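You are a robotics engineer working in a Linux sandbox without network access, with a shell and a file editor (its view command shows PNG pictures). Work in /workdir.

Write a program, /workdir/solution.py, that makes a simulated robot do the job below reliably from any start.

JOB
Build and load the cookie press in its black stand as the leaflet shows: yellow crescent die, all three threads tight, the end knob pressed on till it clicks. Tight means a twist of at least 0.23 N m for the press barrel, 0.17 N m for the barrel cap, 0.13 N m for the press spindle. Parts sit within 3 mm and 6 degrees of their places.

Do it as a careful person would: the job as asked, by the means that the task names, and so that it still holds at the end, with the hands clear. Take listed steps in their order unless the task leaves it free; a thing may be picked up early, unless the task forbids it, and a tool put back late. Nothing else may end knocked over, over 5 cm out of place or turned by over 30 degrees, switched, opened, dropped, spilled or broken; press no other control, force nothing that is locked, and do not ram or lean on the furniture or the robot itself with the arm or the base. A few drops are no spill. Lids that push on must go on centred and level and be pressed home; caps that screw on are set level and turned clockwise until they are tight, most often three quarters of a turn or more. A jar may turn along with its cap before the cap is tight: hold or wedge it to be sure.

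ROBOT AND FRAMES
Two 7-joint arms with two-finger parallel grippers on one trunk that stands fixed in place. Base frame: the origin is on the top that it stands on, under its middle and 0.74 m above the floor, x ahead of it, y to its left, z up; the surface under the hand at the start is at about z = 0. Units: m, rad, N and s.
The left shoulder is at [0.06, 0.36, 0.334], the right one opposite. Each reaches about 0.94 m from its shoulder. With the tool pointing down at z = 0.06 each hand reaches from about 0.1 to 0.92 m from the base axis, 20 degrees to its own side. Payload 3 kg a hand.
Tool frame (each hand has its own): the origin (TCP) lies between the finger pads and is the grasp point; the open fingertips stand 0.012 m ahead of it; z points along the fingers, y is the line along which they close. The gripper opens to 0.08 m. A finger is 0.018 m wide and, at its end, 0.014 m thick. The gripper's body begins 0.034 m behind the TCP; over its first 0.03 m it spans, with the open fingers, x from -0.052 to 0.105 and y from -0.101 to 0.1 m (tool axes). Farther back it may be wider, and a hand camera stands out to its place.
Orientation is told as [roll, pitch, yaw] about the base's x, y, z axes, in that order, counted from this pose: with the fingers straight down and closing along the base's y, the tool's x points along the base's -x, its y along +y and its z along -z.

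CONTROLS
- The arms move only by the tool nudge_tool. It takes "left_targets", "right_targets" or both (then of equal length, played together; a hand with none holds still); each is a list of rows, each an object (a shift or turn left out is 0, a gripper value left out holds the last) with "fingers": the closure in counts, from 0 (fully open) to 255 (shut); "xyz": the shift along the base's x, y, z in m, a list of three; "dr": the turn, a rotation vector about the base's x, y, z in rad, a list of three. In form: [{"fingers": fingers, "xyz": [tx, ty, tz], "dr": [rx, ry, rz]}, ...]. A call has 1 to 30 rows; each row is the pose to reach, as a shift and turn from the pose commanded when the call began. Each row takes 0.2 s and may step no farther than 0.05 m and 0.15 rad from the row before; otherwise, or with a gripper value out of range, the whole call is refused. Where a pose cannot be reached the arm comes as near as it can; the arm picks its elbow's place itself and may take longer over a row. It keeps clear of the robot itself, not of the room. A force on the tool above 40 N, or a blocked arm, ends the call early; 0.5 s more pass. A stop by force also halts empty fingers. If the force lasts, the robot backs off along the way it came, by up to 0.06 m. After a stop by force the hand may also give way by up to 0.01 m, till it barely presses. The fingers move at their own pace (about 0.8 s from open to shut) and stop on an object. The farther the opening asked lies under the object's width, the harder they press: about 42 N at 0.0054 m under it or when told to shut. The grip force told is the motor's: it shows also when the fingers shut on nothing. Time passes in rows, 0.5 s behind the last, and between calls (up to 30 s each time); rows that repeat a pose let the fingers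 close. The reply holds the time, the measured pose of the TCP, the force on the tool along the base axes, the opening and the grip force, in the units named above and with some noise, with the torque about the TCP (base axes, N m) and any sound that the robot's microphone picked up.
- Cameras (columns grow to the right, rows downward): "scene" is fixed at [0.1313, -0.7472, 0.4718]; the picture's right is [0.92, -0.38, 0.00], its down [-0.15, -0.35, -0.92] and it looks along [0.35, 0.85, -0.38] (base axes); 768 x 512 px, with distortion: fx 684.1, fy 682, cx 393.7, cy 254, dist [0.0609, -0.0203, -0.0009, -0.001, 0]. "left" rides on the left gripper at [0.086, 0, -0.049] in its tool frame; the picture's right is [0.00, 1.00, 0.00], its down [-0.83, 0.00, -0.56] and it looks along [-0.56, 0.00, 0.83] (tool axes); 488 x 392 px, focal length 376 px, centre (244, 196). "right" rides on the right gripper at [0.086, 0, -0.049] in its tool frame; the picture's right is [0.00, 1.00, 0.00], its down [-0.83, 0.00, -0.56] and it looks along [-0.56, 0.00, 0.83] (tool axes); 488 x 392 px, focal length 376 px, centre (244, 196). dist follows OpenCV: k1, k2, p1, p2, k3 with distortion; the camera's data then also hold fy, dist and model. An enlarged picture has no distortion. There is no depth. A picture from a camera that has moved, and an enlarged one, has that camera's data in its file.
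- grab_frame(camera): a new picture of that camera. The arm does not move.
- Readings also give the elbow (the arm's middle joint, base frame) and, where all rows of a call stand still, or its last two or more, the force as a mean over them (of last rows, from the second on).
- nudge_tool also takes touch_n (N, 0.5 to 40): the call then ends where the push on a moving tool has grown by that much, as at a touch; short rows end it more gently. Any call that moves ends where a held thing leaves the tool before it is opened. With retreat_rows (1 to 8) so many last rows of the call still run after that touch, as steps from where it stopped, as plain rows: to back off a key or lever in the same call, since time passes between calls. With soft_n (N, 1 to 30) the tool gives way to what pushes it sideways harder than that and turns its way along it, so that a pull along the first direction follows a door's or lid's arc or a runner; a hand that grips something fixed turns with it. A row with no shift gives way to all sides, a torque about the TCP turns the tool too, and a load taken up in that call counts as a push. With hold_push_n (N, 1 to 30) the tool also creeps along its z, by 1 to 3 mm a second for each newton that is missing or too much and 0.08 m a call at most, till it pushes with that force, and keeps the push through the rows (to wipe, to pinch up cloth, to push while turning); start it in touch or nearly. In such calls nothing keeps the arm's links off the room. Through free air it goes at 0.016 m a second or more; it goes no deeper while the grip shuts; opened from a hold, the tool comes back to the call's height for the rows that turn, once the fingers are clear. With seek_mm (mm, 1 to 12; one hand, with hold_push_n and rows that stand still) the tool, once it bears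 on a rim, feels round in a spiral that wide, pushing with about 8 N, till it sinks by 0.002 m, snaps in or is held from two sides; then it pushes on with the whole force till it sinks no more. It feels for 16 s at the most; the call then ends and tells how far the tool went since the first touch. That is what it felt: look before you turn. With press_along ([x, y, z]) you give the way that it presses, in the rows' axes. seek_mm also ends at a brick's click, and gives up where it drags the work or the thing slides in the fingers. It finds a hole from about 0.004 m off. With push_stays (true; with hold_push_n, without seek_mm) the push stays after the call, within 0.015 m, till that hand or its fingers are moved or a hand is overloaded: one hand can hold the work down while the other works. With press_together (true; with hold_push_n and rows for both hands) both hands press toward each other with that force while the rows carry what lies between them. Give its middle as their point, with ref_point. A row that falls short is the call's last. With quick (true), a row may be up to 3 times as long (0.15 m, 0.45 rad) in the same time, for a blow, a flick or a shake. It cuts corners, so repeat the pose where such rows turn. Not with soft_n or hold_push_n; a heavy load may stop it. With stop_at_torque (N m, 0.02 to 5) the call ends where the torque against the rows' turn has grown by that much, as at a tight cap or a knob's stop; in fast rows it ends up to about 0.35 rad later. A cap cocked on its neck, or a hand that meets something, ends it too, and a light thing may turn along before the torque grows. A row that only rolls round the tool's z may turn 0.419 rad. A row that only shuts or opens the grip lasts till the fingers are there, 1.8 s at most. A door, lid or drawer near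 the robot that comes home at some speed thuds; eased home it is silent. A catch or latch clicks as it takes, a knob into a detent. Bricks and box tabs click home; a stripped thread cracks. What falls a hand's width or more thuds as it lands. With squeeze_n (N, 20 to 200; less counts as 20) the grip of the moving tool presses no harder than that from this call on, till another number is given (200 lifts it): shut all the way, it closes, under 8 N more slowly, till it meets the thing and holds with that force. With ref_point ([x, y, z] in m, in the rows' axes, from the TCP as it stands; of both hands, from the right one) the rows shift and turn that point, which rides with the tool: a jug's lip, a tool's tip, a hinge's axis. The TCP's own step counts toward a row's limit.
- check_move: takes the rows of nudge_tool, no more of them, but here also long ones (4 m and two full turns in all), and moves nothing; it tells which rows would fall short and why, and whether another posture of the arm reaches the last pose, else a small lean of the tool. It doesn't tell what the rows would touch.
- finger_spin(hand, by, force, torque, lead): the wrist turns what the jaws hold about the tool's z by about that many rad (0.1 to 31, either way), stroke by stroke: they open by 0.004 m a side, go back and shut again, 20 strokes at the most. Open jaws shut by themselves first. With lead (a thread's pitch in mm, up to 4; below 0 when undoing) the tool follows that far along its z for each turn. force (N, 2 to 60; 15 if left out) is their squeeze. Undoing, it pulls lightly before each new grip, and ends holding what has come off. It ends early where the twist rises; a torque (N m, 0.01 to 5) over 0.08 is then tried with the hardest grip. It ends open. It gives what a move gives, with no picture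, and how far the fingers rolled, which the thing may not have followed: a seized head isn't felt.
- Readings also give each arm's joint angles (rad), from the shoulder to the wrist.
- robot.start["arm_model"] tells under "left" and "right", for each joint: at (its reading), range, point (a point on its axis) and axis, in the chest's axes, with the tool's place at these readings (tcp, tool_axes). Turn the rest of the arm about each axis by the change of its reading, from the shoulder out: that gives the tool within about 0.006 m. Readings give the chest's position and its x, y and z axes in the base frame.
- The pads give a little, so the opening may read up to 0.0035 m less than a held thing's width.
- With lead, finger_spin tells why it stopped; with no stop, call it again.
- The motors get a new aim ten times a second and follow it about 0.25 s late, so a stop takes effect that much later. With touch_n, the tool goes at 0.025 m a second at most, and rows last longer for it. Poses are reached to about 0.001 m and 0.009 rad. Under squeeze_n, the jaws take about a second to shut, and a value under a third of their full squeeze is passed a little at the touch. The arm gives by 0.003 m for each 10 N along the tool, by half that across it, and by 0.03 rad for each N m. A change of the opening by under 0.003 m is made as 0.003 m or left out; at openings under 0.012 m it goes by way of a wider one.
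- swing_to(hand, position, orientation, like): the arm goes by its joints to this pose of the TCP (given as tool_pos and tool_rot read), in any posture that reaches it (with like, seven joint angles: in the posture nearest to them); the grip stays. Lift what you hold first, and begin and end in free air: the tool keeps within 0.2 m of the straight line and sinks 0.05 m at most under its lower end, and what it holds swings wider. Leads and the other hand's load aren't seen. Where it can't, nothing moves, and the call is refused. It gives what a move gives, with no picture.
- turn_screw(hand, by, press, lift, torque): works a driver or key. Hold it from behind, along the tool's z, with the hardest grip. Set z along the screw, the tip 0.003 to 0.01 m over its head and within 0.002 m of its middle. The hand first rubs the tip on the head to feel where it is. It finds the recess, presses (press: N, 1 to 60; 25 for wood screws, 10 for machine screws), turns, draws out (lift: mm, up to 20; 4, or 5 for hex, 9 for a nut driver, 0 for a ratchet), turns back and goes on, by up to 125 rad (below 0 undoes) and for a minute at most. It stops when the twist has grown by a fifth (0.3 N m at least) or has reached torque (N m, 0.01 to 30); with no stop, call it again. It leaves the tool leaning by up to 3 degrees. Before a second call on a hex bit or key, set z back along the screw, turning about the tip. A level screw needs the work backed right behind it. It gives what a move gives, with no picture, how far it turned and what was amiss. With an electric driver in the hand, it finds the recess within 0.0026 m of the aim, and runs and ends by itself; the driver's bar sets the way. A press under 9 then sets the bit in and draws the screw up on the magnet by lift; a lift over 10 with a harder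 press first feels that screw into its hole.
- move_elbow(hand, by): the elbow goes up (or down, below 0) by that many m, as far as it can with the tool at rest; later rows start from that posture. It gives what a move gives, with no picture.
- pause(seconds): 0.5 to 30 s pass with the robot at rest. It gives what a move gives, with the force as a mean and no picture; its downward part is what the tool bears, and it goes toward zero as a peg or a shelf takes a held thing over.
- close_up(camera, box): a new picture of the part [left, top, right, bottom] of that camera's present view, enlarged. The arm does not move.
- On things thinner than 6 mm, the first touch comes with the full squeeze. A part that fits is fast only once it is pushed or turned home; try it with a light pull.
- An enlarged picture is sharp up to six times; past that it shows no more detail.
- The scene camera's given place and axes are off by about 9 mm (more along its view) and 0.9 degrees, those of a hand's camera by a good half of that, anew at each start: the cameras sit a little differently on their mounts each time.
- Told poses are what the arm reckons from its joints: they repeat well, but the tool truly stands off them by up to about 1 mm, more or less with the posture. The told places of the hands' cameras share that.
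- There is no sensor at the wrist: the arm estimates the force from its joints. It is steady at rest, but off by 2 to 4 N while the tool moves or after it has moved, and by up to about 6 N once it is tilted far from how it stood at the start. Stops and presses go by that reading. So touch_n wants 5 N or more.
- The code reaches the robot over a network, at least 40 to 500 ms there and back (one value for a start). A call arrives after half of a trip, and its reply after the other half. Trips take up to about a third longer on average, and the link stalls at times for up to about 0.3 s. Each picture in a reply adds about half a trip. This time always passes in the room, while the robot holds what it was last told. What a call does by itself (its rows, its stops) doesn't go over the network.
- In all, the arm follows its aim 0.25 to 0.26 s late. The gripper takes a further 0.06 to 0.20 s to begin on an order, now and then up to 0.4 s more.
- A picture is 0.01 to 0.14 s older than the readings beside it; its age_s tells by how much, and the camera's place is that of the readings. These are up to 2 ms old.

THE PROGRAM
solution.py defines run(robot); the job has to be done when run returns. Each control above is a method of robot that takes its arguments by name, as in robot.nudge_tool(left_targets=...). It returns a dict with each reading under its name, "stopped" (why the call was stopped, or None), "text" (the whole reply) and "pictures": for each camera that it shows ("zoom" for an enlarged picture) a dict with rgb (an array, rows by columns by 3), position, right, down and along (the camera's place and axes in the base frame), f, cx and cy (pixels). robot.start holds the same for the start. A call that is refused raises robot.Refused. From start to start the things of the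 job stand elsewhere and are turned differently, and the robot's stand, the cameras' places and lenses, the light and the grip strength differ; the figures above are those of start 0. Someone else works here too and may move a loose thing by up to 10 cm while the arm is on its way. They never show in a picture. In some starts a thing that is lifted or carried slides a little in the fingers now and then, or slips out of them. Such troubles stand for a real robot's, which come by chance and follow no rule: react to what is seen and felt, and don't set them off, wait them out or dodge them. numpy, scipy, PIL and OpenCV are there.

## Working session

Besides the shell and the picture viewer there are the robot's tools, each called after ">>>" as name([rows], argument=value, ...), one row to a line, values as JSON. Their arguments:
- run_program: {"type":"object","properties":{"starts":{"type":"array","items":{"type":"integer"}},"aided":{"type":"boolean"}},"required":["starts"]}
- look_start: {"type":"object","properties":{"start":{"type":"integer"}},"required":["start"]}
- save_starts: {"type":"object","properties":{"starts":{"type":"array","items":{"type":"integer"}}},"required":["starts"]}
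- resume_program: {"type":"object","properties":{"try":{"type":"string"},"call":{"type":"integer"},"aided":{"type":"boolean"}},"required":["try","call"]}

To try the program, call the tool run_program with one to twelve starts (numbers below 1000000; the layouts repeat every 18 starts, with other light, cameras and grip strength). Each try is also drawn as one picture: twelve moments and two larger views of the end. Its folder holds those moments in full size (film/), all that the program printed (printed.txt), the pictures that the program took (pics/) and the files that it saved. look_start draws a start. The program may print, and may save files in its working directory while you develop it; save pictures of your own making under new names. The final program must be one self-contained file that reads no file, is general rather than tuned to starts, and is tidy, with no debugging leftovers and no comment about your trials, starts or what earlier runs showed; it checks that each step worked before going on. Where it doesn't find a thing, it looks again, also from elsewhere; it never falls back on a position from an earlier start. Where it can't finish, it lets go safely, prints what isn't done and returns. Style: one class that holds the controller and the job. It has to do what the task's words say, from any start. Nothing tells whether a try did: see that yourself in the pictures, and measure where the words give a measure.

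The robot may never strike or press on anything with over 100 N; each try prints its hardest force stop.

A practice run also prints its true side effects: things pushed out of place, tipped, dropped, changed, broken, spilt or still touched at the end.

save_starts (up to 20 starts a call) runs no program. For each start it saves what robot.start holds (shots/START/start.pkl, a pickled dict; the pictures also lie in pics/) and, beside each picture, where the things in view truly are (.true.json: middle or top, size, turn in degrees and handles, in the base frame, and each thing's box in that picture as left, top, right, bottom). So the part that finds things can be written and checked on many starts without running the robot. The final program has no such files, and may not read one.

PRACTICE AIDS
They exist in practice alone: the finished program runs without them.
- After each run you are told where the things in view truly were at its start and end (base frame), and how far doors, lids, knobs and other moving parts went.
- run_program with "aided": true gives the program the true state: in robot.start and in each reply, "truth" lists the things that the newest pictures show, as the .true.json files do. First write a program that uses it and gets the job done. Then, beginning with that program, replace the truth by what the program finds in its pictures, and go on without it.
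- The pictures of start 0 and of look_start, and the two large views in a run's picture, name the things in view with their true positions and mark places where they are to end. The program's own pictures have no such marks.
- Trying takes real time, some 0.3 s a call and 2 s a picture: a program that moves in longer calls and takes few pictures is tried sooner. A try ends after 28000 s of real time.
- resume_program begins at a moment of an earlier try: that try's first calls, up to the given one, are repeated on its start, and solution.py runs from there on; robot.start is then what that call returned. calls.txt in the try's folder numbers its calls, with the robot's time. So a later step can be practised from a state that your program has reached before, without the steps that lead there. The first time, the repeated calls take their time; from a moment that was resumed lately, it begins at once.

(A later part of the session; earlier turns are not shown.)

```bash
cd /workdir; cat dev/src/70_job*; cat dev/off.py dev/surv.py dev/ed.py dev/lg.sh; cat dev/exp/log.py dev/exp/trace.py dev/exp/cases.py; nproc; free -g; df -h /workdir
```

```text
    # The job

    def insert(self):
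        """Lowers the held part into the press by touch. Tells whether the hand could get there."""
        hand, name, grip = self.held
        shape = PARTS[name]
        overs = [over for over, _ in self.seatings(name, grip, self.width)]
        choice = overs and self.reach(overs, hands=[hand])
        if not choice:
            return False
        self.settle(hand, rise(-.018) @ overs[choice[1]])
        self.check_grip()
        ends = [end for _, end in self.seatings(name, self.held[2], self.width)]
        if not ends:
            return False
        end = min(ends, key=lambda end: np.linalg.norm(turn_between(self.tool(hand), end)))
        height = (end @ self.held[2])[2, 3]
        self.settle(hand, rise(shape['entry'] + .006 - height) @ end)
        self.glide(hand, rise(-.004 * ('rest' in shape)) @ end, step=.002, touch_n=6)
        short = self.tool(hand)[2, 3] - end[2, 3]
        if short > .002:
            self.press(hand, 10, seek_mm=4)
            short = self.tool(hand)[2, 3] - end[2, 3]
        if not self.holding() or short > .003:
            raise RuntimeError(f'the {name} did not go in')
        self.where[name] = min(self.seats(name), key=lambda seat: np.linalg.norm(
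            turn_between(seat, self.tool(hand) @ self.held[2])))
        if name == 'knob':
            self.fastened = 'snap' in self.press(hand, 28)['text']
        elif 'twist' in shape and tilt_of(self.tool(hand) @ DOWN) < .05:
            self.screw(hand, name)
        self.let_go(hand, self.width)
        return True

    def press(self, hand, force, **options):
        """Pushes straight down."""
        return self.call('nudge_tool', **{hand + '_targets': [{}] * 10}, hold_push_n=force,
                         press_along=[0, 0, -1], **options)

    def screw(self, hand, name):
        """Turns the part between the fingers until it is tight."""
        self.held = None
        for _ in range(4):
            text = self.call('finger_spin', hand=hand, by=31, force=25, torque=PARTS[name]['twist'], lead=2)['text']
            self.fastened = 'rose to the torque' in text
            if self.fastened or 'hold nothing' in text:
                return

    def fasten(self, name):
        """Comes down on a part that sits loose in the press, and screws or presses it home."""
        shape, (site, width) = PARTS[name], PARTS[name]['grips'][0]
        height = self.where[name][2, 3] + (height_of(shape) + .012 if name == 'knob' else site + .007)
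        goals = np.array([self.stand @ spin(yaw) @ rise(height) @ DOWN for yaw in np.arange(12) * np.pi / 6])
        choice = self.reach(rise(.06) @ goals)
        if not choice:
            raise RuntimeError('the press cannot be reached')
        hand, goal = choice[0], goals[choice[1]]
        if name == 'knob':
            self.open_to(hand, 0)
            self.settle(hand, rise(.006) @ goal)
            self.glide(hand, rise(-.004) @ goal, step=.002, touch_n=6)
            self.press(hand, 30)
            self.fastened = True
        else:
            self.open_to(hand, width + 2 * PLAY)
            self.settle(hand, rise(.04) @ goal)
            if not self.glide(hand, goal, step=.004, touch_n=7):
                self.screw(hand, name)
        self.let_go(hand, width)

    def recover(self):
        """After a mishap: takes the hands out from among the things, and puts down what is still held."""
        if self.held and not self.holding():
            self.held = None
        for hand in SIDE:
            if self.hand_gap(self.tool(hand), self.balls(hand)) < .03:
                self.withdraw(hand)
        if self.held:
            self.put_down()

    def clear_away(self):
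        """Sets down whatever is still held, and takes both arms aside."""
        with contextlib.suppress(RuntimeError, self.robot.Refused):
            self.recover()
        if self.held:  # there is no way to a free spot, so it goes down where it is
            hand, name, grip = self.held
            self.glide(hand, rise(-underside_of(name, self.tool(hand) @ grip)) @ self.tool(hand), touch_n=6)
            self.let_go(hand, self.width)
        for hand in SIDE:
            with contextlib.suppress(RuntimeError):
                self.park(hand)

    def advance(self, name):
        """Takes the next step with a part whose pose is known. Tells whether it is home instead."""
        shape, pose = PARTS[name], self.where[name]
        needs_fastening = 'twist' in shape or name == 'knob'
        aside = np.hypot(*(middle_of(name, pose) - self.stand[:3, 3])[:2])
        above = pose[2, 3] - shape['seat']
        if aside < shape.get('play', .003) and abs(above) < .003 and tilt_of(pose) < .12 and self.fastened >= needs_fastening:
            return True
        if needs_fastening and aside < .008 and tilt_of(pose) < .15 and -.003 < above < shape['rest'] - shape['seat'] + .003:
            self.fasten(name)
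            return False
        self.fastened = False
        loose = not self.on_press(name) and (name != 'spindle' or tilt_of(pose) > .5)
        grasp = not (loose and self.misses > 1) and self.approach(name)
        if grasp:
            *grasp, direct = grasp
            self.pick(name, *grasp)
            if not (direct and self.insert()):
                self.put_down()
        elif loose:
            self.shove(name)
        else:
            raise RuntimeError(f'the {name} cannot be taken')
        return False

    def mount_part(self, name):
        """Looks at a part and takes the next step with it, over and over, until it is home."""
        self.fastened, self.tried, self.misses = False, [], 0
        for _ in range(20):
            try:
                self.recover()
                if not self.find(name):
                    raise LookupError(f'the {name} was not found')
                if self.advance(name):
                    return self.done.append(name)
            except (RuntimeError, self.robot.Refused) as trouble:
                print(f'Trying again: {trouble}')
        raise LookupError(f'the {name} could not be fitted')

    def run(self):
        try:
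            self.set_up()
            for name in PARTS:
                self.mount_part(name)
        except (RuntimeError, LookupError, self.robot.Refused) as trouble:
            print(f'Not done: {", ".join(name for name in PARTS if name not in self.done)} ({trouble})')
        self.clear_away()


def run(robot):
    CookiePress(robot).run()
"""offline access to recorded runs"""
import sys,glob,pickle,json,os,numpy as np,cv2
from PIL import Image
sys.path.insert(0,'/workdir/dev')
from truth import truth
def code(*extra):
    src=''.join(open(f).read() for f in sorted(glob.glob('/workdir/dev/src/*.py'))+list(extra))
    open('/tmp/sol_%d.py'%os.getpid(),'w').write(src)
    ns={'__name__':'sol'}; exec(compile(src,'/tmp/sol_%d.py'%os.getpid(),'exec'),ns); return ns
globals().update({k:v for k,v in code().items() if not k.startswith('__')})
def replies(d):
    f=open(d+'/replies.pkl','rb'); out=[]
    while True:
        try: out.append(pickle.load(f))
        except EOFError: break
    return out
class Refused(Exception): pass
class Fake:
    Refused=Refused
def load(d):
    """-> controller, views (each with 'call', 'truth', 'zoom')"""
    R=replies(d); r=Fake(); r.start=R[0][2]; s=CookiePress(r); views=[]
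    files=iter(sorted(f for f in glob.glob(d+'/pics/*.png') if '/000_' not in f))
    for i,(n,k,rep) in enumerate(R[1:]):
        if isinstance(rep,str): continue
        if n in('grab_frame','close_up'):
            f=next(files); c=k['camera']; key=c if n=='grab_frame' else 'zoom'
            if c=='scene': continue
            shot=dict(rep['pictures'][key],rgb=np.array(Image.open(f).convert('RGB')))
            r.grab_frame=lambda camera:{'pictures':{c:shot}}
            v=s.picture(c); v.update(call=i+1,file=f,zoom=n=='close_up',truth={t['name']:t for t in rep.get('truth',[])},now=s.now); views.append(v)
        elif 'left_tool_pos' in rep: s.now=rep
    return s,views
def save(ims,cols,scale=1,out='/workdir/m.png'):
    ims=[np.repeat(i[...,None],3,2) if i.ndim==2 else i for i in ims]
    ims=[cv2.resize(np.uint8(np.clip(i,0,255)),None,fx=scale,fy=scale,interpolation=cv2.INTER_AREA if scale<1 else cv2.INTER_LINEAR) for i in ims]
    h=max(i.shape[0] for i in ims); w=max(i.shape[1] for i in ims)
    W=np.zeros((h*((len(ims)+cols-1)//cols),w*cols,3),np.uint8)
    for k,i in enumerate(ims): W[h*(k//cols):h*(k//cols)+i.shape[0],w*(k%cols):w*(k%cols)+i.shape[1]]=i
    Image.fromarray(W).save(out)
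np.set_printoptions(precision=4,suppress=True,linewidth=160)
class Replay:
    """plays a recorded run back to the same program"""
    Refused=Refused
    def __init__(s,d,stop=None):
        s.R=replies(d); s.start=s.R[0][2]; s.i=0; s.stop=stop
        s.files=iter(sorted(f for f in glob.glob(os.path.abspath(d)+'/pics/*.png') if '/000_' not in f))
    def __getattr__(s,n):
        def f(**k):
            s.i+=1
            if s.i>=len(s.R) or (s.stop and s.i>s.stop): raise SystemExit('end of record')
            m,kk,rep=s.R[s.i]
            if m!=n: raise SystemExit(f'diverged at {s.i}: {n} for {m}')
            if isinstance(rep,str): raise Refused(rep)
            for p in rep.get('pictures',{}).values(): p['rgb']=np.array(Image.open(next(s.files)).convert('RGB'))
            return rep
        return f
def program(d):
    """namespace of a run's own solution.py, and a replaying robot"""
    d=os.path.abspath(d); os.chdir('/tmp'); ns={'__name__':'sol'}; exec(compile(open(d+'/solution.py').read(),d+'/solution.py','exec'),ns); return ns,Replay(d)
def calibrated(d):
    s,V=load(d); S=V[:12]; st=s.find_stand(S); named={int(l.split('VIEW ')[1].split(' (')[0].split()[-1])-1:' '.join(l.split('VIEW ')[1].split(' (')[0].split()[:-1]) for l in open(d+'/log.txt') if l.startswith('VIEW')}
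    for v in V: v['name']=named.get(v['call'])
    for h in SIDE:
        s.stand=s.fit_mount(h,[v for v in V if v['hand']==h and not v['name']],st)
    s.S=S; s.V=V; s.truth=truth(int(d.split('start')[1])%18)
    for v in V:
        for n,t in v['truth'].items(): s.truth.setdefault(n,t)
    return s
NAMES={'nose ring':'ring','crescent die':'die','press barrel':'barrel','dough log':'dough','press piston':'piston','barrel cap':'cap','press spindle':'spindle','cross handle':'handle','end knob':'knob'}
FULL={v:k for k,v in NAMES.items()}
def overlay(s,v,shape,pose,crop=None,col=(0,255,255),size=380):
    p,_=visible_edges(shape,(s.camera(v)[:3,3]-pose[:3,3])@pose[:3,:3],.002); uv=s.project(v,placed(pose,p))
    c=(uv.min(0)+uv.max(0))/2; w=max((uv.max(0)-uv.min(0)).max()*1.25,20); k=size/w
    M=np.float32([[k,0,size/2-k*c[0]],[0,k,size/2-k*c[1]]]); im=cv2.warpAffine(v['rgb'],M,(size,size),flags=cv2.INTER_CUBIC)
    im=np.uint8(255*(im/255)**.75)
    for u in uv@M[:,:2].T+M[:,2]: cv2.circle(im,(int(u[0]*8),int(u[1]*8)),9,col,-1,cv2.LINE_AA,3)
    return im
def brute(s,n,V,t):
    """pose from truth centre/tilt by trying azimuths"""
    sh=PARTS[n]; best=[]
    for az in (np.arange(0,6.28,.4) if 2<t['tilt']<178 else [0]):
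        for y in ([np.radians(t['yaw'])]):
            T=frame(t['centre'],np.radians(t['tilt'])*np.array([np.cos(az),np.sin(az),0]))@spin(y)@rise(-height_of(sh)/2)
            best.append(s.fit(sh,T,V,(.004,.003,.002,.0012,.0008,.0006)))
    return max(best,key=lambda b:b[1])
def tilt(T): return np.degrees(np.arccos(np.clip(T[2,2],-1,1)))
def mid(n,T): return (T@rise(height_of(PARTS[n])/2))[:3,3]

def cached(n):
    """calibrated controller of a recorded survey, with leaflets"""
    f='/tmp/cal_%s.pkl'%n
    if not os.path.exists(f):
        s=calibrated(sorted(glob.glob('/workdir/runs/01[67]_start%s'%n))[-1]); s.leaflets=s.find_leaflets(s.S)
        pickle.dump({k:v for k,v in s.__dict__.items() if k in('mount','stand','leaflets','S','V','truth','now')}|{'start':s.robot.start},open(f,'wb'))
    d=pickle.load(open(f,'rb')); r=Fake(); r.start=d.pop('start'); s=CookiePress(r); s.__dict__.update(d); return s
ALL=[0,1,3,5,7,10,11,15,16]
def cases(run,kind=None,name=None):
    d='/workdir/runs/'+run; files=sorted(f for f in glob.glob(d+'/pics/*.png') if '/000_' not in f); f=open(d+'/cases.pkl','rb')
    start=pickle.load(open(d+'/replies.pkl','rb'))[2]
    while True:
        try: c=pickle.load(f)
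        except EOFError: return
        if kind and c['kind']!=kind or name and c['name']!=name: continue
        r=Fake(); r.start=start; s=CookiePress(r); s.__dict__.update(c['state']); V=[]
        for v in c['views']:
            T=v['told']; shot=dict(position=T[:3,3],right=T[:3,0],down=T[:3,1],along=T[:3,2],f=v['lens'][0,0],cx=v['lens'][0,2]+.5,cy=v['lens'][1,2]+.5,rgb=np.array(Image.open(files[v['index']]).convert('RGB')))
            h=v['hand']; r.grab_frame=lambda camera:{'pictures':{h:shot}}
            s.now={h+'_tool_pos':v['tool'][:3,3],h+'_tool_rot':Rotation.from_matrix((v['tool']@DOWN)[:3,:3]).as_euler('xyz'),h+'_opening':v['opening']}
            V.append(s.picture(h))
        c.update(views=V,s=s,run=run); yield c
def views_between(run,a,b,s=None):
    """views (survey and zoom) of a run's calls a..b"""
    d='/workdir/runs/'+run; R=replies(d); r=Fake(); r.start=R[0][2]; t=CookiePress(r); out=[]
    if s: t.mount=s.mount
    files=iter(sorted(f for f in glob.glob(d+'/pics/*.png') if '/000_' not in f))
    for i,(n,k,rep) in enumerate(R[1:b+1],1):
        if isinstance(rep,str): continue
        if n in('grab_frame','close_up'):
            f=next(files); c=k['camera']; key=c if n=='grab_frame' else 'zoom'
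            if i<a: continue
            shot=dict(rep['pictures'][key],rgb=np.array(Image.open(f).convert('RGB')))
            r.grab_frame=lambda camera:{'pictures':{c:shot}}
            v=t.picture(c); v.update(call=i,zoom=n=='close_up'); out.append(v)
        elif 'left_tool_pos' in rep: t.now=rep
    return out
def state_at(run,call):
    """controller in the state of the case recorded at a call, with the map of the last survey before it"""
    c=[c for c in cases(run) if c['call']==call][0]; s=c['s']; R=replies('/workdir/runs/'+run)
    last=max(i for i in range(call) if R[i][0]=='grab_frame'); first=last
    while any(R[i][0]=='grab_frame' for i in range(max(first-6,0),first)): first-=1
    s.wall=max(f[0,3] for f in s.leaflets)+.19
    s.S=[v for v in views_between(run,first,last,s) if not v['zoom']]; where=dict(s.where)
    s.map_table(s.S); s.found=s.where; s.where=where
    s.now=[r[2] for r in R[:call+1] if not isinstance(r[2],str) and 'left_tool_pos' in r[2]][-1]
    return s,c
def ortho(s,V,centre,half,z=.008,cell=.0005):
    n=int(2*half/cell); corner=np.r_[np.array(centre[:2])-half,z]; tot=0
    for v in V: tot=tot+s.from_above(v,np.float32(np.dstack([v['rgb'],v['clear']])*v['clear'][...,None]),corner,cell,(n,n))
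    im=tot[...,:3]/(tot[...,3:]+1e-3); g=np.stack(np.mgrid[:n,:n],-1)*cell+corner[:2]
    return np.ascontiguousarray(im*1.3),g
class Mock:
    """kinematic stand-in: moves perfectly, takes no pictures"""
< truncated lines 288-337 >
...][-1]
        for v in S: v.pop('contrast')
        pickle.dump(dict(mount=s.mount,stand=s.stand,leaflets=s.leaflets,S=S,truth=T,start=r.start,now=now),open(f,'wb'))
        print(run,[p[:2,3] for p in P],[(m[:3,3]*1e3).round(1) for m in s.mount.values()])
    d=pickle.load(open(f,'rb')); r=Fake(); r.start=d.pop('start'); s=CookiePress(r); s.__dict__.update(d)
    for v in s.S:
        v['contrast']=np.float32(v['rgb']@np.array([[.33,.33,.33],[1,-1,0],[0,1,-1]]).T); v['contrast'][~v['clear']]=np.nan
    s.fixtures.append((STAND,s.stand)); s.fixtures+=[(LEAFLET,foot@pitch(LEAFLET_LEAN)@frame((.086,0,0))) for foot in s.leaflets]
    s.wall=max(f[0,3] for f in s.leaflets)+.19
    return s
RUNS=['025_start%d'%n for n in (6,8,9,12,13,14,15,16)]
def sub(f,a,b,n=1):
    p='/workdir/dev/src/'+f if '/' not in f else f; s=open(p).read(); assert s.count(a)>=1,(f,a); assert n==0 or s.count(a)==n,(f,a,s.count(a)); open(p,'w').write(s.replace(a,b))
def method(f,name,text):
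    """replaces (or with text='' removes) a method"""
    import re
    p='/workdir/dev/src/'+f; s=open(p).read(); m=re.search(r'^    def %s\(.*?(?=^    def |^    # |^def |\Z)'%name,s,re.S|re.M); assert m,name
    tail='' if m.end()==len(s) else '\n\n' if s[m.end():].startswith('def ') else '\n'
    open(p,'w').write(s[:m.start()]+(text.strip('\n')+'\n'+tail if text else '')+s[m.end():])
# lg.sh RUN PATTERN_FROM [LINES]: part of a log
grep -v "no way" /workdir/runs/$1/log.txt | awk "/$2/{f=1} f" | cut -c1-${4:-185} | head -${3:-40}

import pickle, time
_log=open('log.txt','w')
def log(*a): _log.write(' '.join(str(np.round(x,4)) if isinstance(x,(np.ndarray,float)) else str(x) for x in a)+'\n'); _log.flush()
class Rec:
    """records all replies without pixels"""
    def __init__(s, robot):
        s._r=robot; s.start=robot.start; s.Refused=robot.Refused; s._f=open('replies.pkl','wb'); s.R=[]; s.TR={}; s._put('start',{},robot.start); s.n=0
    def _put(s,n,k,r):
        if isinstance(r,dict):
            s.TR.update({t['name']:t for t in r.get('truth',[])})
            r=dict(r); r['pictures']={c:{a:b for a,b in p.items() if a!='rgb'} for c,p in r.get('pictures',{}).items()}
        s.R.append(n); pickle.dump((n,k,r),s._f); s._f.flush()
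    def __getattr__(s,n):
        def f(**k):
            try: r=getattr(s._r,n)(**k)
            except s.Refused as e:
                s._put(n,k,str(e)); log('REFUSED',n,str(e)[:200]); raise
            s.n+=1; s.last=r; s._put(n,k,r); return r
        return f

import traceback
_N={'ring':'nose ring','die':'crescent die','barrel':'press barrel','dough':'dough log','piston':'press piston','cap':'barrel cap','spindle':'press spindle','handle':'cross handle','knob':'end knob'}
def _p(T): return '[%.4f %.4f %.4f t%.1f y%.1f]'%(*T[:3,3],np.degrees(min(tilt_of(T),tilt_of(T@DOWN))),np.degrees(yaw_of(T)))
def _tr(s,n):
    t=s.robot.TR.get(_N[n]); return 'true %s t%s y%s'%(t['centre'],t.get('tilt'),t.get('yaw')) if t else ''
def _w(s,n): return '%s mid %s t%.1f y%.1f %s'%(n,middle_of(n,s.where[n]).round(4),np.degrees(tilt_of(s.where[n])),np.degrees(yaw_of(s.where[n])),_tr(s,n)) if n in s.where else n+' unknown '+_tr(s,n)
def _g(g): return '[%.1f %.1f %.1f | %.1f %.1f %.1f]'%(*(g[:3,3]*1e3),*np.degrees(g[:2,2]),np.degrees(yaw_of(g@DOWN)))
def _hook(name,after):
    f=getattr(CookiePress,name)
    def g(s,*a,**k):
        t=time.process_time(); r=f(s,*a,**k); m=after(s,r,*a,**k)
        if m: log('%4d %4.0f'%(len(s.robot.R)-1,s.now['clock']),name,m,'(%.0fs)'%(time.process_time()-t) if time.process_time()-t>3 else '')
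        return r
    setattr(CookiePress,name,g)
_hook('calibrate',lambda s,r,h,*a:h+' '+(_p(r) if r is not None else 'None'))
_hook('map_table',lambda s,r,v,*a:'%d views; missing %s; leaflets %s'%(len(v),[n for n in PARTS if n not in s.where],[_p(f) for f in s.leaflets]))
_hook('study',lambda s,r,n:_w(s,n)+' share %.2f'%s._sh)
_hook('approach',lambda s,r,n:'%s tool %s grip %s direct %s'%(r[0],_p(r[1]),_g(np.linalg.inv(r[1])@s.where[n]),r[3]) if r else 'none')
_hook('shove',lambda s,r,n:'done')
_hook('pick',lambda s,r,*a:'open %.4f force %.1f grip %s'%(s.now[s.held[0]+'_opening'],s.now[s.held[0]+'_grip_force'],_g(s.held[2])))
_hook('check_grip',lambda s,r:_g(s.held[2])+' mid %s '%middle_of(s.held[1],s.tool(s.held[0])@s.held[2]).round(4)+_tr(s,s.held[1])+' share %.2f'%s._sh)
_hook('glide',lambda s,r,h,goal,step=0,**k:'%s goal %s at %s %s F%s'%(h,_p(goal),_p(s.tool(h)),('touch' if 'as was asked' in r else r[20:90]) if r else '',s.now[h+'_wrist_force']) if r or k.get('touch_n',7)!=7 else '')
_hook('press',lambda s,r,h,f,**k:'%s at %s %s'%(k,_p(s.tool(h)),_txt(r)))
_hook('put_down',lambda s,r:'done')
_hook('travel',lambda s,r,h,q:'' if r else 'no way '+h)
_hook('call',lambda s,r,c,**k:_p(s.tool(k['hand']))+' '+_txt(r) if c=='finger_spin' else _txt(r) if 'heard' in r['text'] else '')
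def _txt(r): return ' / '.join(l for l in r['text'].split('\n') if not any(l.strip().startswith(w) for w in ('left','right','clock','chest')))[:420]
_fit=CookiePress.fit
def _fit2(s,shape,pose,views,reaches,*a):
    r=_fit(s,shape,pose,views,reaches,*a); s._all=getattr(s,'_all',[])+[r[1].mean()]
    if a and len(reaches)==4 and (np.abs((r[0]-pose)[:3,3]).max()>.0012 or r[1].mean()<.45): log('          last look: shift',((r[0]-pose)[:3,3]*1e3).round(1),'share %.2f'%r[1].mean())
    return r
CookiePress.fit=_fit2
def _sh(s): v=max(getattr(s,'_all',[]) or [0]); s._all=[]; return v
CookiePress._sh=property(_sh)
_pic=CookiePress.picture
def _pic2(s,*a): s._all=[]; return _pic(s,*a)
CookiePress.picture=_pic2
_print=print
def print(*a): log('   !!!',*a); _print(*a)
def run(robot):
    try: CookiePress(Rec(robot)).run()
    except Exception: log(traceback.format_exc()); raise

import copy
_cases=open('cases.pkl','wb'); _count=[0]
_pic3=CookiePress.picture
def _pic4(s,*a):
    v=_pic3(s,*a); v['index']=_count[0]; _count[0]+=1; s._last=v; return v
CookiePress.picture=_pic4
def _case(s,kind,name,views,**k):
    pickle.dump(dict(k,kind=kind,name=name,call=len(s.robot.R)-1,truth=s.robot.TR.get(_N[name]),views=[{a:v[a] for a in('hand','told','lens','tool','opening','index')} for v in views],
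        state={a:getattr(s,a) for a in('mount','stand','where','done','held','width','fixtures','leaflets')}),_cases); _cases.flush()
_bf=CookiePress.best_fit
def _bf2(s,name,poses,views,*a):
    _case(s,'study',name,views); return _bf(s,name,poses,views,*a)
CookiePress.best_fit=_bf2
_fit3=CookiePress.fit
def _fit4(s,shape,pose,views,reaches,*a):
    import sys
    who=sys._getframe(1).f_code.co_name
    if who in('pick','last_look') and getattr(s,'_seen',None) is not views[0]:
        s._seen=views[0]; _case(s,'last',[n for n in PARTS if PARTS[n] is shape][0],views)
    return _fit3(s,shape,pose,views,reaches,*a)
CookiePress.fit=_fit4
_cg=CookiePress.check_grip
def _cg2(s,*a):
    h=s.held; r=_cg(s,*a); _case(s,'grip',h[1],[s._last],before=h); return r
CookiePress.check_grip=_cg2
2
               total        used        free      shared  buff/cache   available
Mem:               3           0           3           0           0           3
Swap:              0           0           0
Filesystem      Size  Used Avail Use% Mounted on
/dev/vda        252G  2.3G   79G   3% /
```

```bash
cd /workdir; sed -n '/^class Mock/,$p' dev/off.py; cat dev/surv.py | head -30; cat dev/refus.py; cat /tmp/r.py /tmp/r2.py; cat dev/probes.py
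```

```text
class Mock:
    """kinematic stand-in: moves perfectly, takes no pictures"""
    Refused=Refused
    def __init__(m,s): m.s=s; m.start=s.robot.start; m.log=[]; s.robot=m; s.picture=lambda h,*a:{'hand':h,'tool':s.tool(h)}
    def _set(m,h,q):
        T=m.s.forward(h,np.array([q]))[0][0]
        return dict(m.s.now,**{h+'_joint angles':list(q),h+'_tool_pos':list(T[:3,3]),h+'_tool_rot':list(Rotation.from_matrix((T@DOWN)[:3,:3]).as_euler('xyz')),'stopped':None})
    def swing_to(m,hand,position,orientation,like): m.log.append((hand,position)); return m._set(hand,like)
    def nudge_tool(m,**k):
        h='left' if 'left_targets' in k else 'right'; r=k[h+'_targets'][-1]; T=m.s.tool(h); G=frame(T[:3,3]+r.get('xyz',0))@frame(turn=r.get('dr',(0,0,0)))@frame(-T[:3,3])@T
        now=m._set(h,m.s.inverse(h,G[None],m.s.joints(h)[None],ease=0)[0][0])
        if 'fingers' in r: now[h+'_opening']=.08*(1-r['fingers']/255)
        return now
    def pause(m,**k): return m.s.now
def pose_of(n,t,az=0):
    return frame(t['centre'],np.radians(t['tilt'])*np.array([np.cos(az),np.sin(az),0]))@rise(-height_of(PARTS[n])/2)
def show_approach(s,n):
    t0=time.time(); s.pic=s.picture; m=Mock(s); o=s.grasps(n); r=s.approach(n)
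    if not r: print(n,'options',len(o),'none','%.0fs'%(time.time()-t0)); return
    g=np.linalg.inv(r[1])@s.where[n]; c=[x[0] for x in o if np.allclose(x[1],r[1]) and bool(x[3])==r[3]][0]
    print(n,'options',len(o),'best %.1f chosen %.1f'%(o[0][0],c),r[0],'tool',r[1][:3,3],'tilt %.0f slant %.0f'%(tilt(r[1]@DOWN),tilt(DOWN@g)),'direct',r[3],'gap %.4f'%s.hand_gap(r[1],hand_balls(r[2]+PLAY),[n]),'%.0fs'%(time.time()-t0),flush=True); return r
import time
def bare_state(run,call):
    """controller at a call, without pictures or clutter"""
    d='/workdir/runs/'+run; R=replies(d); f=open(d+'/cases.pkl','rb'); st=None
    while True:
        try: c=pickle.load(f)
        except EOFError: break
        if c['call']<=call: st=c['state']
    r=Fake(); r.start=R[0][2]; s=CookiePress(r); s.__dict__.update(st); s.clutter=np.full((*GRID,len(TOPS)),.4,np.float32)
    s.wall=max(f[0,3] for f in s.leaflets)+.19
    s.now=[r[2] for r in R[:call+1] if not isinstance(r[2],str) and 'left_tool_pos' in r[2]][-1]; return s
def found_overlay(s,v,shape,pose,size=330,reach=.0008):
    p,n,off,d=s.edge_matches(v,shape,pose,reach); f=d*np.exp(-(off/reach*2)**2); uv=s.project(v,p)
    c=(uv.min(0)+uv.max(0))/2; w=max((uv.max(0)-uv.min(0)).max()*1.25,20); k=size/w
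    M=np.float32([[k,0,size/2-k*c[0]],[0,k,size/2-k*c[1]]]); im=cv2.warpAffine(v['rgb'],M,(size,size),flags=cv2.INTER_CUBIC)
    im=np.uint8(255*(im/255)**.75)
    for u,g in zip(uv@M[:,:2].T+M[:,2],f): cv2.circle(im,(int(u[0]*8),int(u[1]*8)),9,(int(255*(1-g)),int(255*g),int(255*(1-g))),-1,cv2.LINE_AA,3)
    cv2.putText(im,'%.2f'%f.mean(),(4,16),0,.55,(255,255,0),1); return im
"""first surveys of recorded runs, calibrated with the current code: get(run) -> controller with .S, .truth"""
import sys; sys.path.insert(0,'/workdir/dev')
from off import *
def get(run,fresh=False):
    f='/workdir/dev/cache/%s.pkl'%run; os.makedirs('/workdir/dev/cache',exist_ok=True)
    if fresh or not os.path.exists(f):
        R=replies('/workdir/runs/'+run); r=Fake(); r.start=R[0][2]; s=CookiePress(r)
        end=[int(l.split()[0]) for l in open('/workdir/runs/'+run+'/log.txt') if 'calibrate right' in l][0]
        V=views_between(run,0,end); S=[v for v in V if not v['zoom']]; st=s.find_stand(S)
        P=[s.fit_mount(h,[v for v in V if v['hand']==h],st) for h in SIDE]
        s.stand=frame((P[0]+P[1])[:3,3]/2)@spin((yaw_of(P[0])+yaw_of(P[1]))/2); s.leaflets=s.find_leaflets(S)
        T={t['name']:t for x in R[:end+1] if isinstance(x[2],dict) for t in x[2].get('truth',[])}
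        now=[x[2] for x in R[:end+1] if isinstance(x[2],dict) and 'left_tool_pos' in x[2]][-1]
        for v in S: v.pop('contrast')
        pickle.dump(dict(mount=s.mount,stand=s.stand,leaflets=s.leaflets,S=S,truth=T,start=r.start,now=now),open(f,'wb'))
        print(run,[p[:2,3] for p in P],[(m[:3,3]*1e3).round(1) for m in s.mount.values()])
    d=pickle.load(open(f,'rb')); r=Fake(); r.start=d.pop('start'); s=CookiePress(r); s.__dict__.update(d)
    for v in s.S:
        v['contrast']=np.float32(v['rgb']@np.array([[.33,.33,.33],[1,-1,0],[0,1,-1]]).T); v['contrast'][~v['clear']]=np.nan
    s.fixtures.append((STAND,s.stand)); s.fixtures+=[(LEAFLET,foot@pitch(LEAFLET_LEAN)@frame((.086,0,0))) for foot in s.leaflets]
    s.wall=max(f[0,3] for f in s.leaflets)+.19
    return s
RUNS=['025_start%d'%n for n in (6,8,9,12,13,14,15,16)]
import sys; sys.path.insert(0,'/workdir/dev')
from off import *
def show(s,h,q,tag):
    o,=set(SIDE)-{h}; q=np.array(q)[None]
    ours=s.arm_line(h,q)[0,3:]; theirs=s.arm_line(o,s.joints(o)[None])[0]
    T,P,A=s.forward(h,q)
    d=np.linalg.norm(ours[:,None]-theirs,axis=-1)
    print(tag,h,'q',q[0].round(2),'tcp',T[0,:3,3].round(3),'sh',d[:,:3].min(1).round(3),'arm %.3f'%d[:,3:].min(),'trunk %.3f'%np.hypot(*ours[:,:2].T).min(),'wrist',P[0,5].round(3),'elbow',P[0,3].round(2))
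for run in sys.argv[1:]:
    R=replies('/workdir/runs/'+run); r=Fake(); r.start=R[0][2]; s=CookiePress(r); seen=set()
    for i,(n,k,rep) in enumerate(R):
        if isinstance(rep,str):
            key=tuple(np.round(k.get('like',[0]),1))
            if n=='swing_to' and key not in seen: seen.add(key); show(s,k['hand'],s.joints(k['hand']),'%s %d from'%(run,i)); show(s,k['hand'],k['like'],'      refused')
        elif 'left_tool_pos' in rep:
            before=s.now; s.now=rep
            if n=='nudge_tool' and not rep['stopped']:
                h='left' if 'left_targets' in k else 'right'; x=np.array(k[h+'_targets'][-1].get('xyz',[0,0,0]))
                miss=np.linalg.norm(np.array(before[h+'_tool_pos'])+x-rep[h+'_tool_pos'])
                if miss>.004 and 'hold_push_n' not in k: show(s,h,s.joints(h),'%s %d short %.3f'%(run,i,miss)); print('    ',[l for l in rep['text'].split('\n') if not l.startswith(('left','right','clock','chest'))][:2])
import sys; sys.path.insert(0,'/workdir/dev')
from surv import *
run,name=sys.argv[1:3]
s=get(run); s.map_table(s.S); o=s.grasps(name); print(len(o), mid(name,s.where[name]))
tools=np.array([x[1] for x in o if x[3]]); print(len(tools))
for hand in SIDE:
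    n=len(tools); arm=s.arm[hand]
    seeds=np.tile([[0,.2,e,2,0,1,r] for e,r in ((0,-2.4),(0,.8),(.9,-.8),(-.9,-.8))],(n,1,1))
    w=placed(tools,np.array([[0,0,-.2]]))[:,0]-arm['point'][0]; seeds[:,:,0]=np.arctan2(w[:,1],w[:,0])[:,None]
    G=np.repeat(tools,4,0); q,c=s.inverse(hand,G,seeds.reshape(-1,7)); ok=np.isfinite(c)
    other,=set(SIDE)-{hand}; ours=s.arm_line(hand,q)[:,3:]; theirs=s.arm_line(other,PARKED[None])
    apart=np.linalg.norm(np.delete(ours,5,1)[:,:,None]-np.delete(theirs,8,1),axis=-1)-np.repeat([.2,.24],[3,6])
    g=s.gap(ours[:,:-1])-[.085,.09,.09,.085,.07,.062]
    print(hand,'ik ok',ok.sum())
    if ok.any():
        room=np.minimum(g.min(1),apart.min((1,2))); room[~ok]=-9
        for i in np.argsort(-room)[:6]:
            print('  room %.3f cost %.1f tilt %.0f'%(room[i],c[i],tilt(G[i]@DOWN)),q[i].round(2),'gap',g[i].round(3),'apart',apart[i].min().round(3),np.unravel_index(apart[i].argmin(),apart[i].shape))
print(s.arm['left']['range'].T)
import sys; sys.path.insert(0,'/workdir/dev')
from surv import *
run,name=sys.argv[1:3]
s=get(run); s.map_table(s.S); shape=PARTS[name]; pose=s.where[name]; site,width=shape['grips'][0]
print(mid(name,pose),tilt(pose))
for slant in (-50,-40,-30,-20,-10,0,10,20,30,40,50):
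    yaws=np.arange(24)*np.pi/12
    tools=np.array([pose@spin(y) for y in yaws])@rise(site)@pitch(np.radians(slant))@DOWN@rise(-.007); balls=hand_balls(width+TIGHT_PLAY)
    own=(distance(shape['solid'],pose,placed(tools[0],balls[:,:3]))-balls[:,3]).min()
    gaps=np.min([s.gap(placed(tools@rise(-b),balls[:,:3]),[name]) for b in (0,.012,.03,.06)],axis=0)-balls[:,3]
    k=gaps.min(1).argmax(); grip=np.linalg.inv(tools[0])@pose
    print(slant,'own %.4f'%own,'free',(gaps.min(1)>0).sum(),'best %.4f'%gaps[k].min(),'ball',balls[gaps[k].argmin()],'downs',len(s.put_downs(name,grip,width)),'overs',len(s.seatings(name,grip,width)))
import sys,re; sys.path.insert(0,'/workdir/dev')
from off import *
def data():
    """(controller, hand, q, q_other, stalled, opening) for all readings after moves"""
    out=[]
    for run in glob.glob('/workdir/runs/026_*')+['/workdir/runs/025_start14','/workdir/runs/025_start15']:
        R=replies(run); r=Fake(); r.start=R[0][2]; s=CookiePress(r)
        for i,(n,k,rep) in enumerate(R):
            if n not in('nudge_tool','swing_to') or isinstance(rep,str): continue
            h=k.get('hand') or ('left' if 'left_targets' in k else 'right'); o,=set(SIDE)-{h}
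            last=re.findall(r'\(row \d+: ([^;]*);[^)]*\)',rep['text']); why=last[-1] if last else ''
            out.append((s,h,np.array(rep[h+'_joint angles']),np.array(rep[o+'_joint angles']),why,rep[h+'_opening'],run[-11:],i))
    return out
if __name__=='__main__':
    import collections
    D=data(); print(collections.Counter(d[4] for d in D))
    for s,h,q,qo,why,op,run,i in D:
        if 'body' in why or 'meet' in why:
            o,=set(SIDE)-{h}; T,p,a=s.forward(h,q[None]); _,po,ao=s.forward(o,qo[None]); T,p,a,po,ao=T[0],p[0],a[0],po[0],ao[0]
            own=np.hypot(*(T[:2,3]-p[0,:2]))<.3; b=p if own else po; ba=a if own else ao
            rad=lambda x:np.hypot(*(x-b[0])[...,:2].T)
            seg=b[1]+np.linspace(-.07,.07,9)[:,None]*ba[1]
            sh=lambda x:np.linalg.norm(np.atleast_2d(x)[:,None]-seg,axis=-1).min()
            fore=p[3]+np.linspace(0,1,12)[:,None]*(p[4]-p[3])
            P=lambda *x:placed(T,np.array(x))
            print(h[0],'own' if own else '   ','q1 %.1f'%qo[0],'sh: fore %.3f bulge %.3f l7 %.3f | rad: wrist %.3f bulge %.3f l7 %.3f %.3f palm %.3f cam %.3f tip %.3f'%(sh(fore),sh(p[4]+.08*a[5]),sh(P((0,0,-.22))),
                rad(p[4]),rad(p[4]+.08*a[5]),*rad(P((0,0,-.22),(0,0,-.13))),rad(P((0,.08,-.07),(0,-.08,-.07))).min(),rad(P((.085,0,-.067)))[0],rad(T[:3,3])),'z %.2f'%T[2,3],why[18:])
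```

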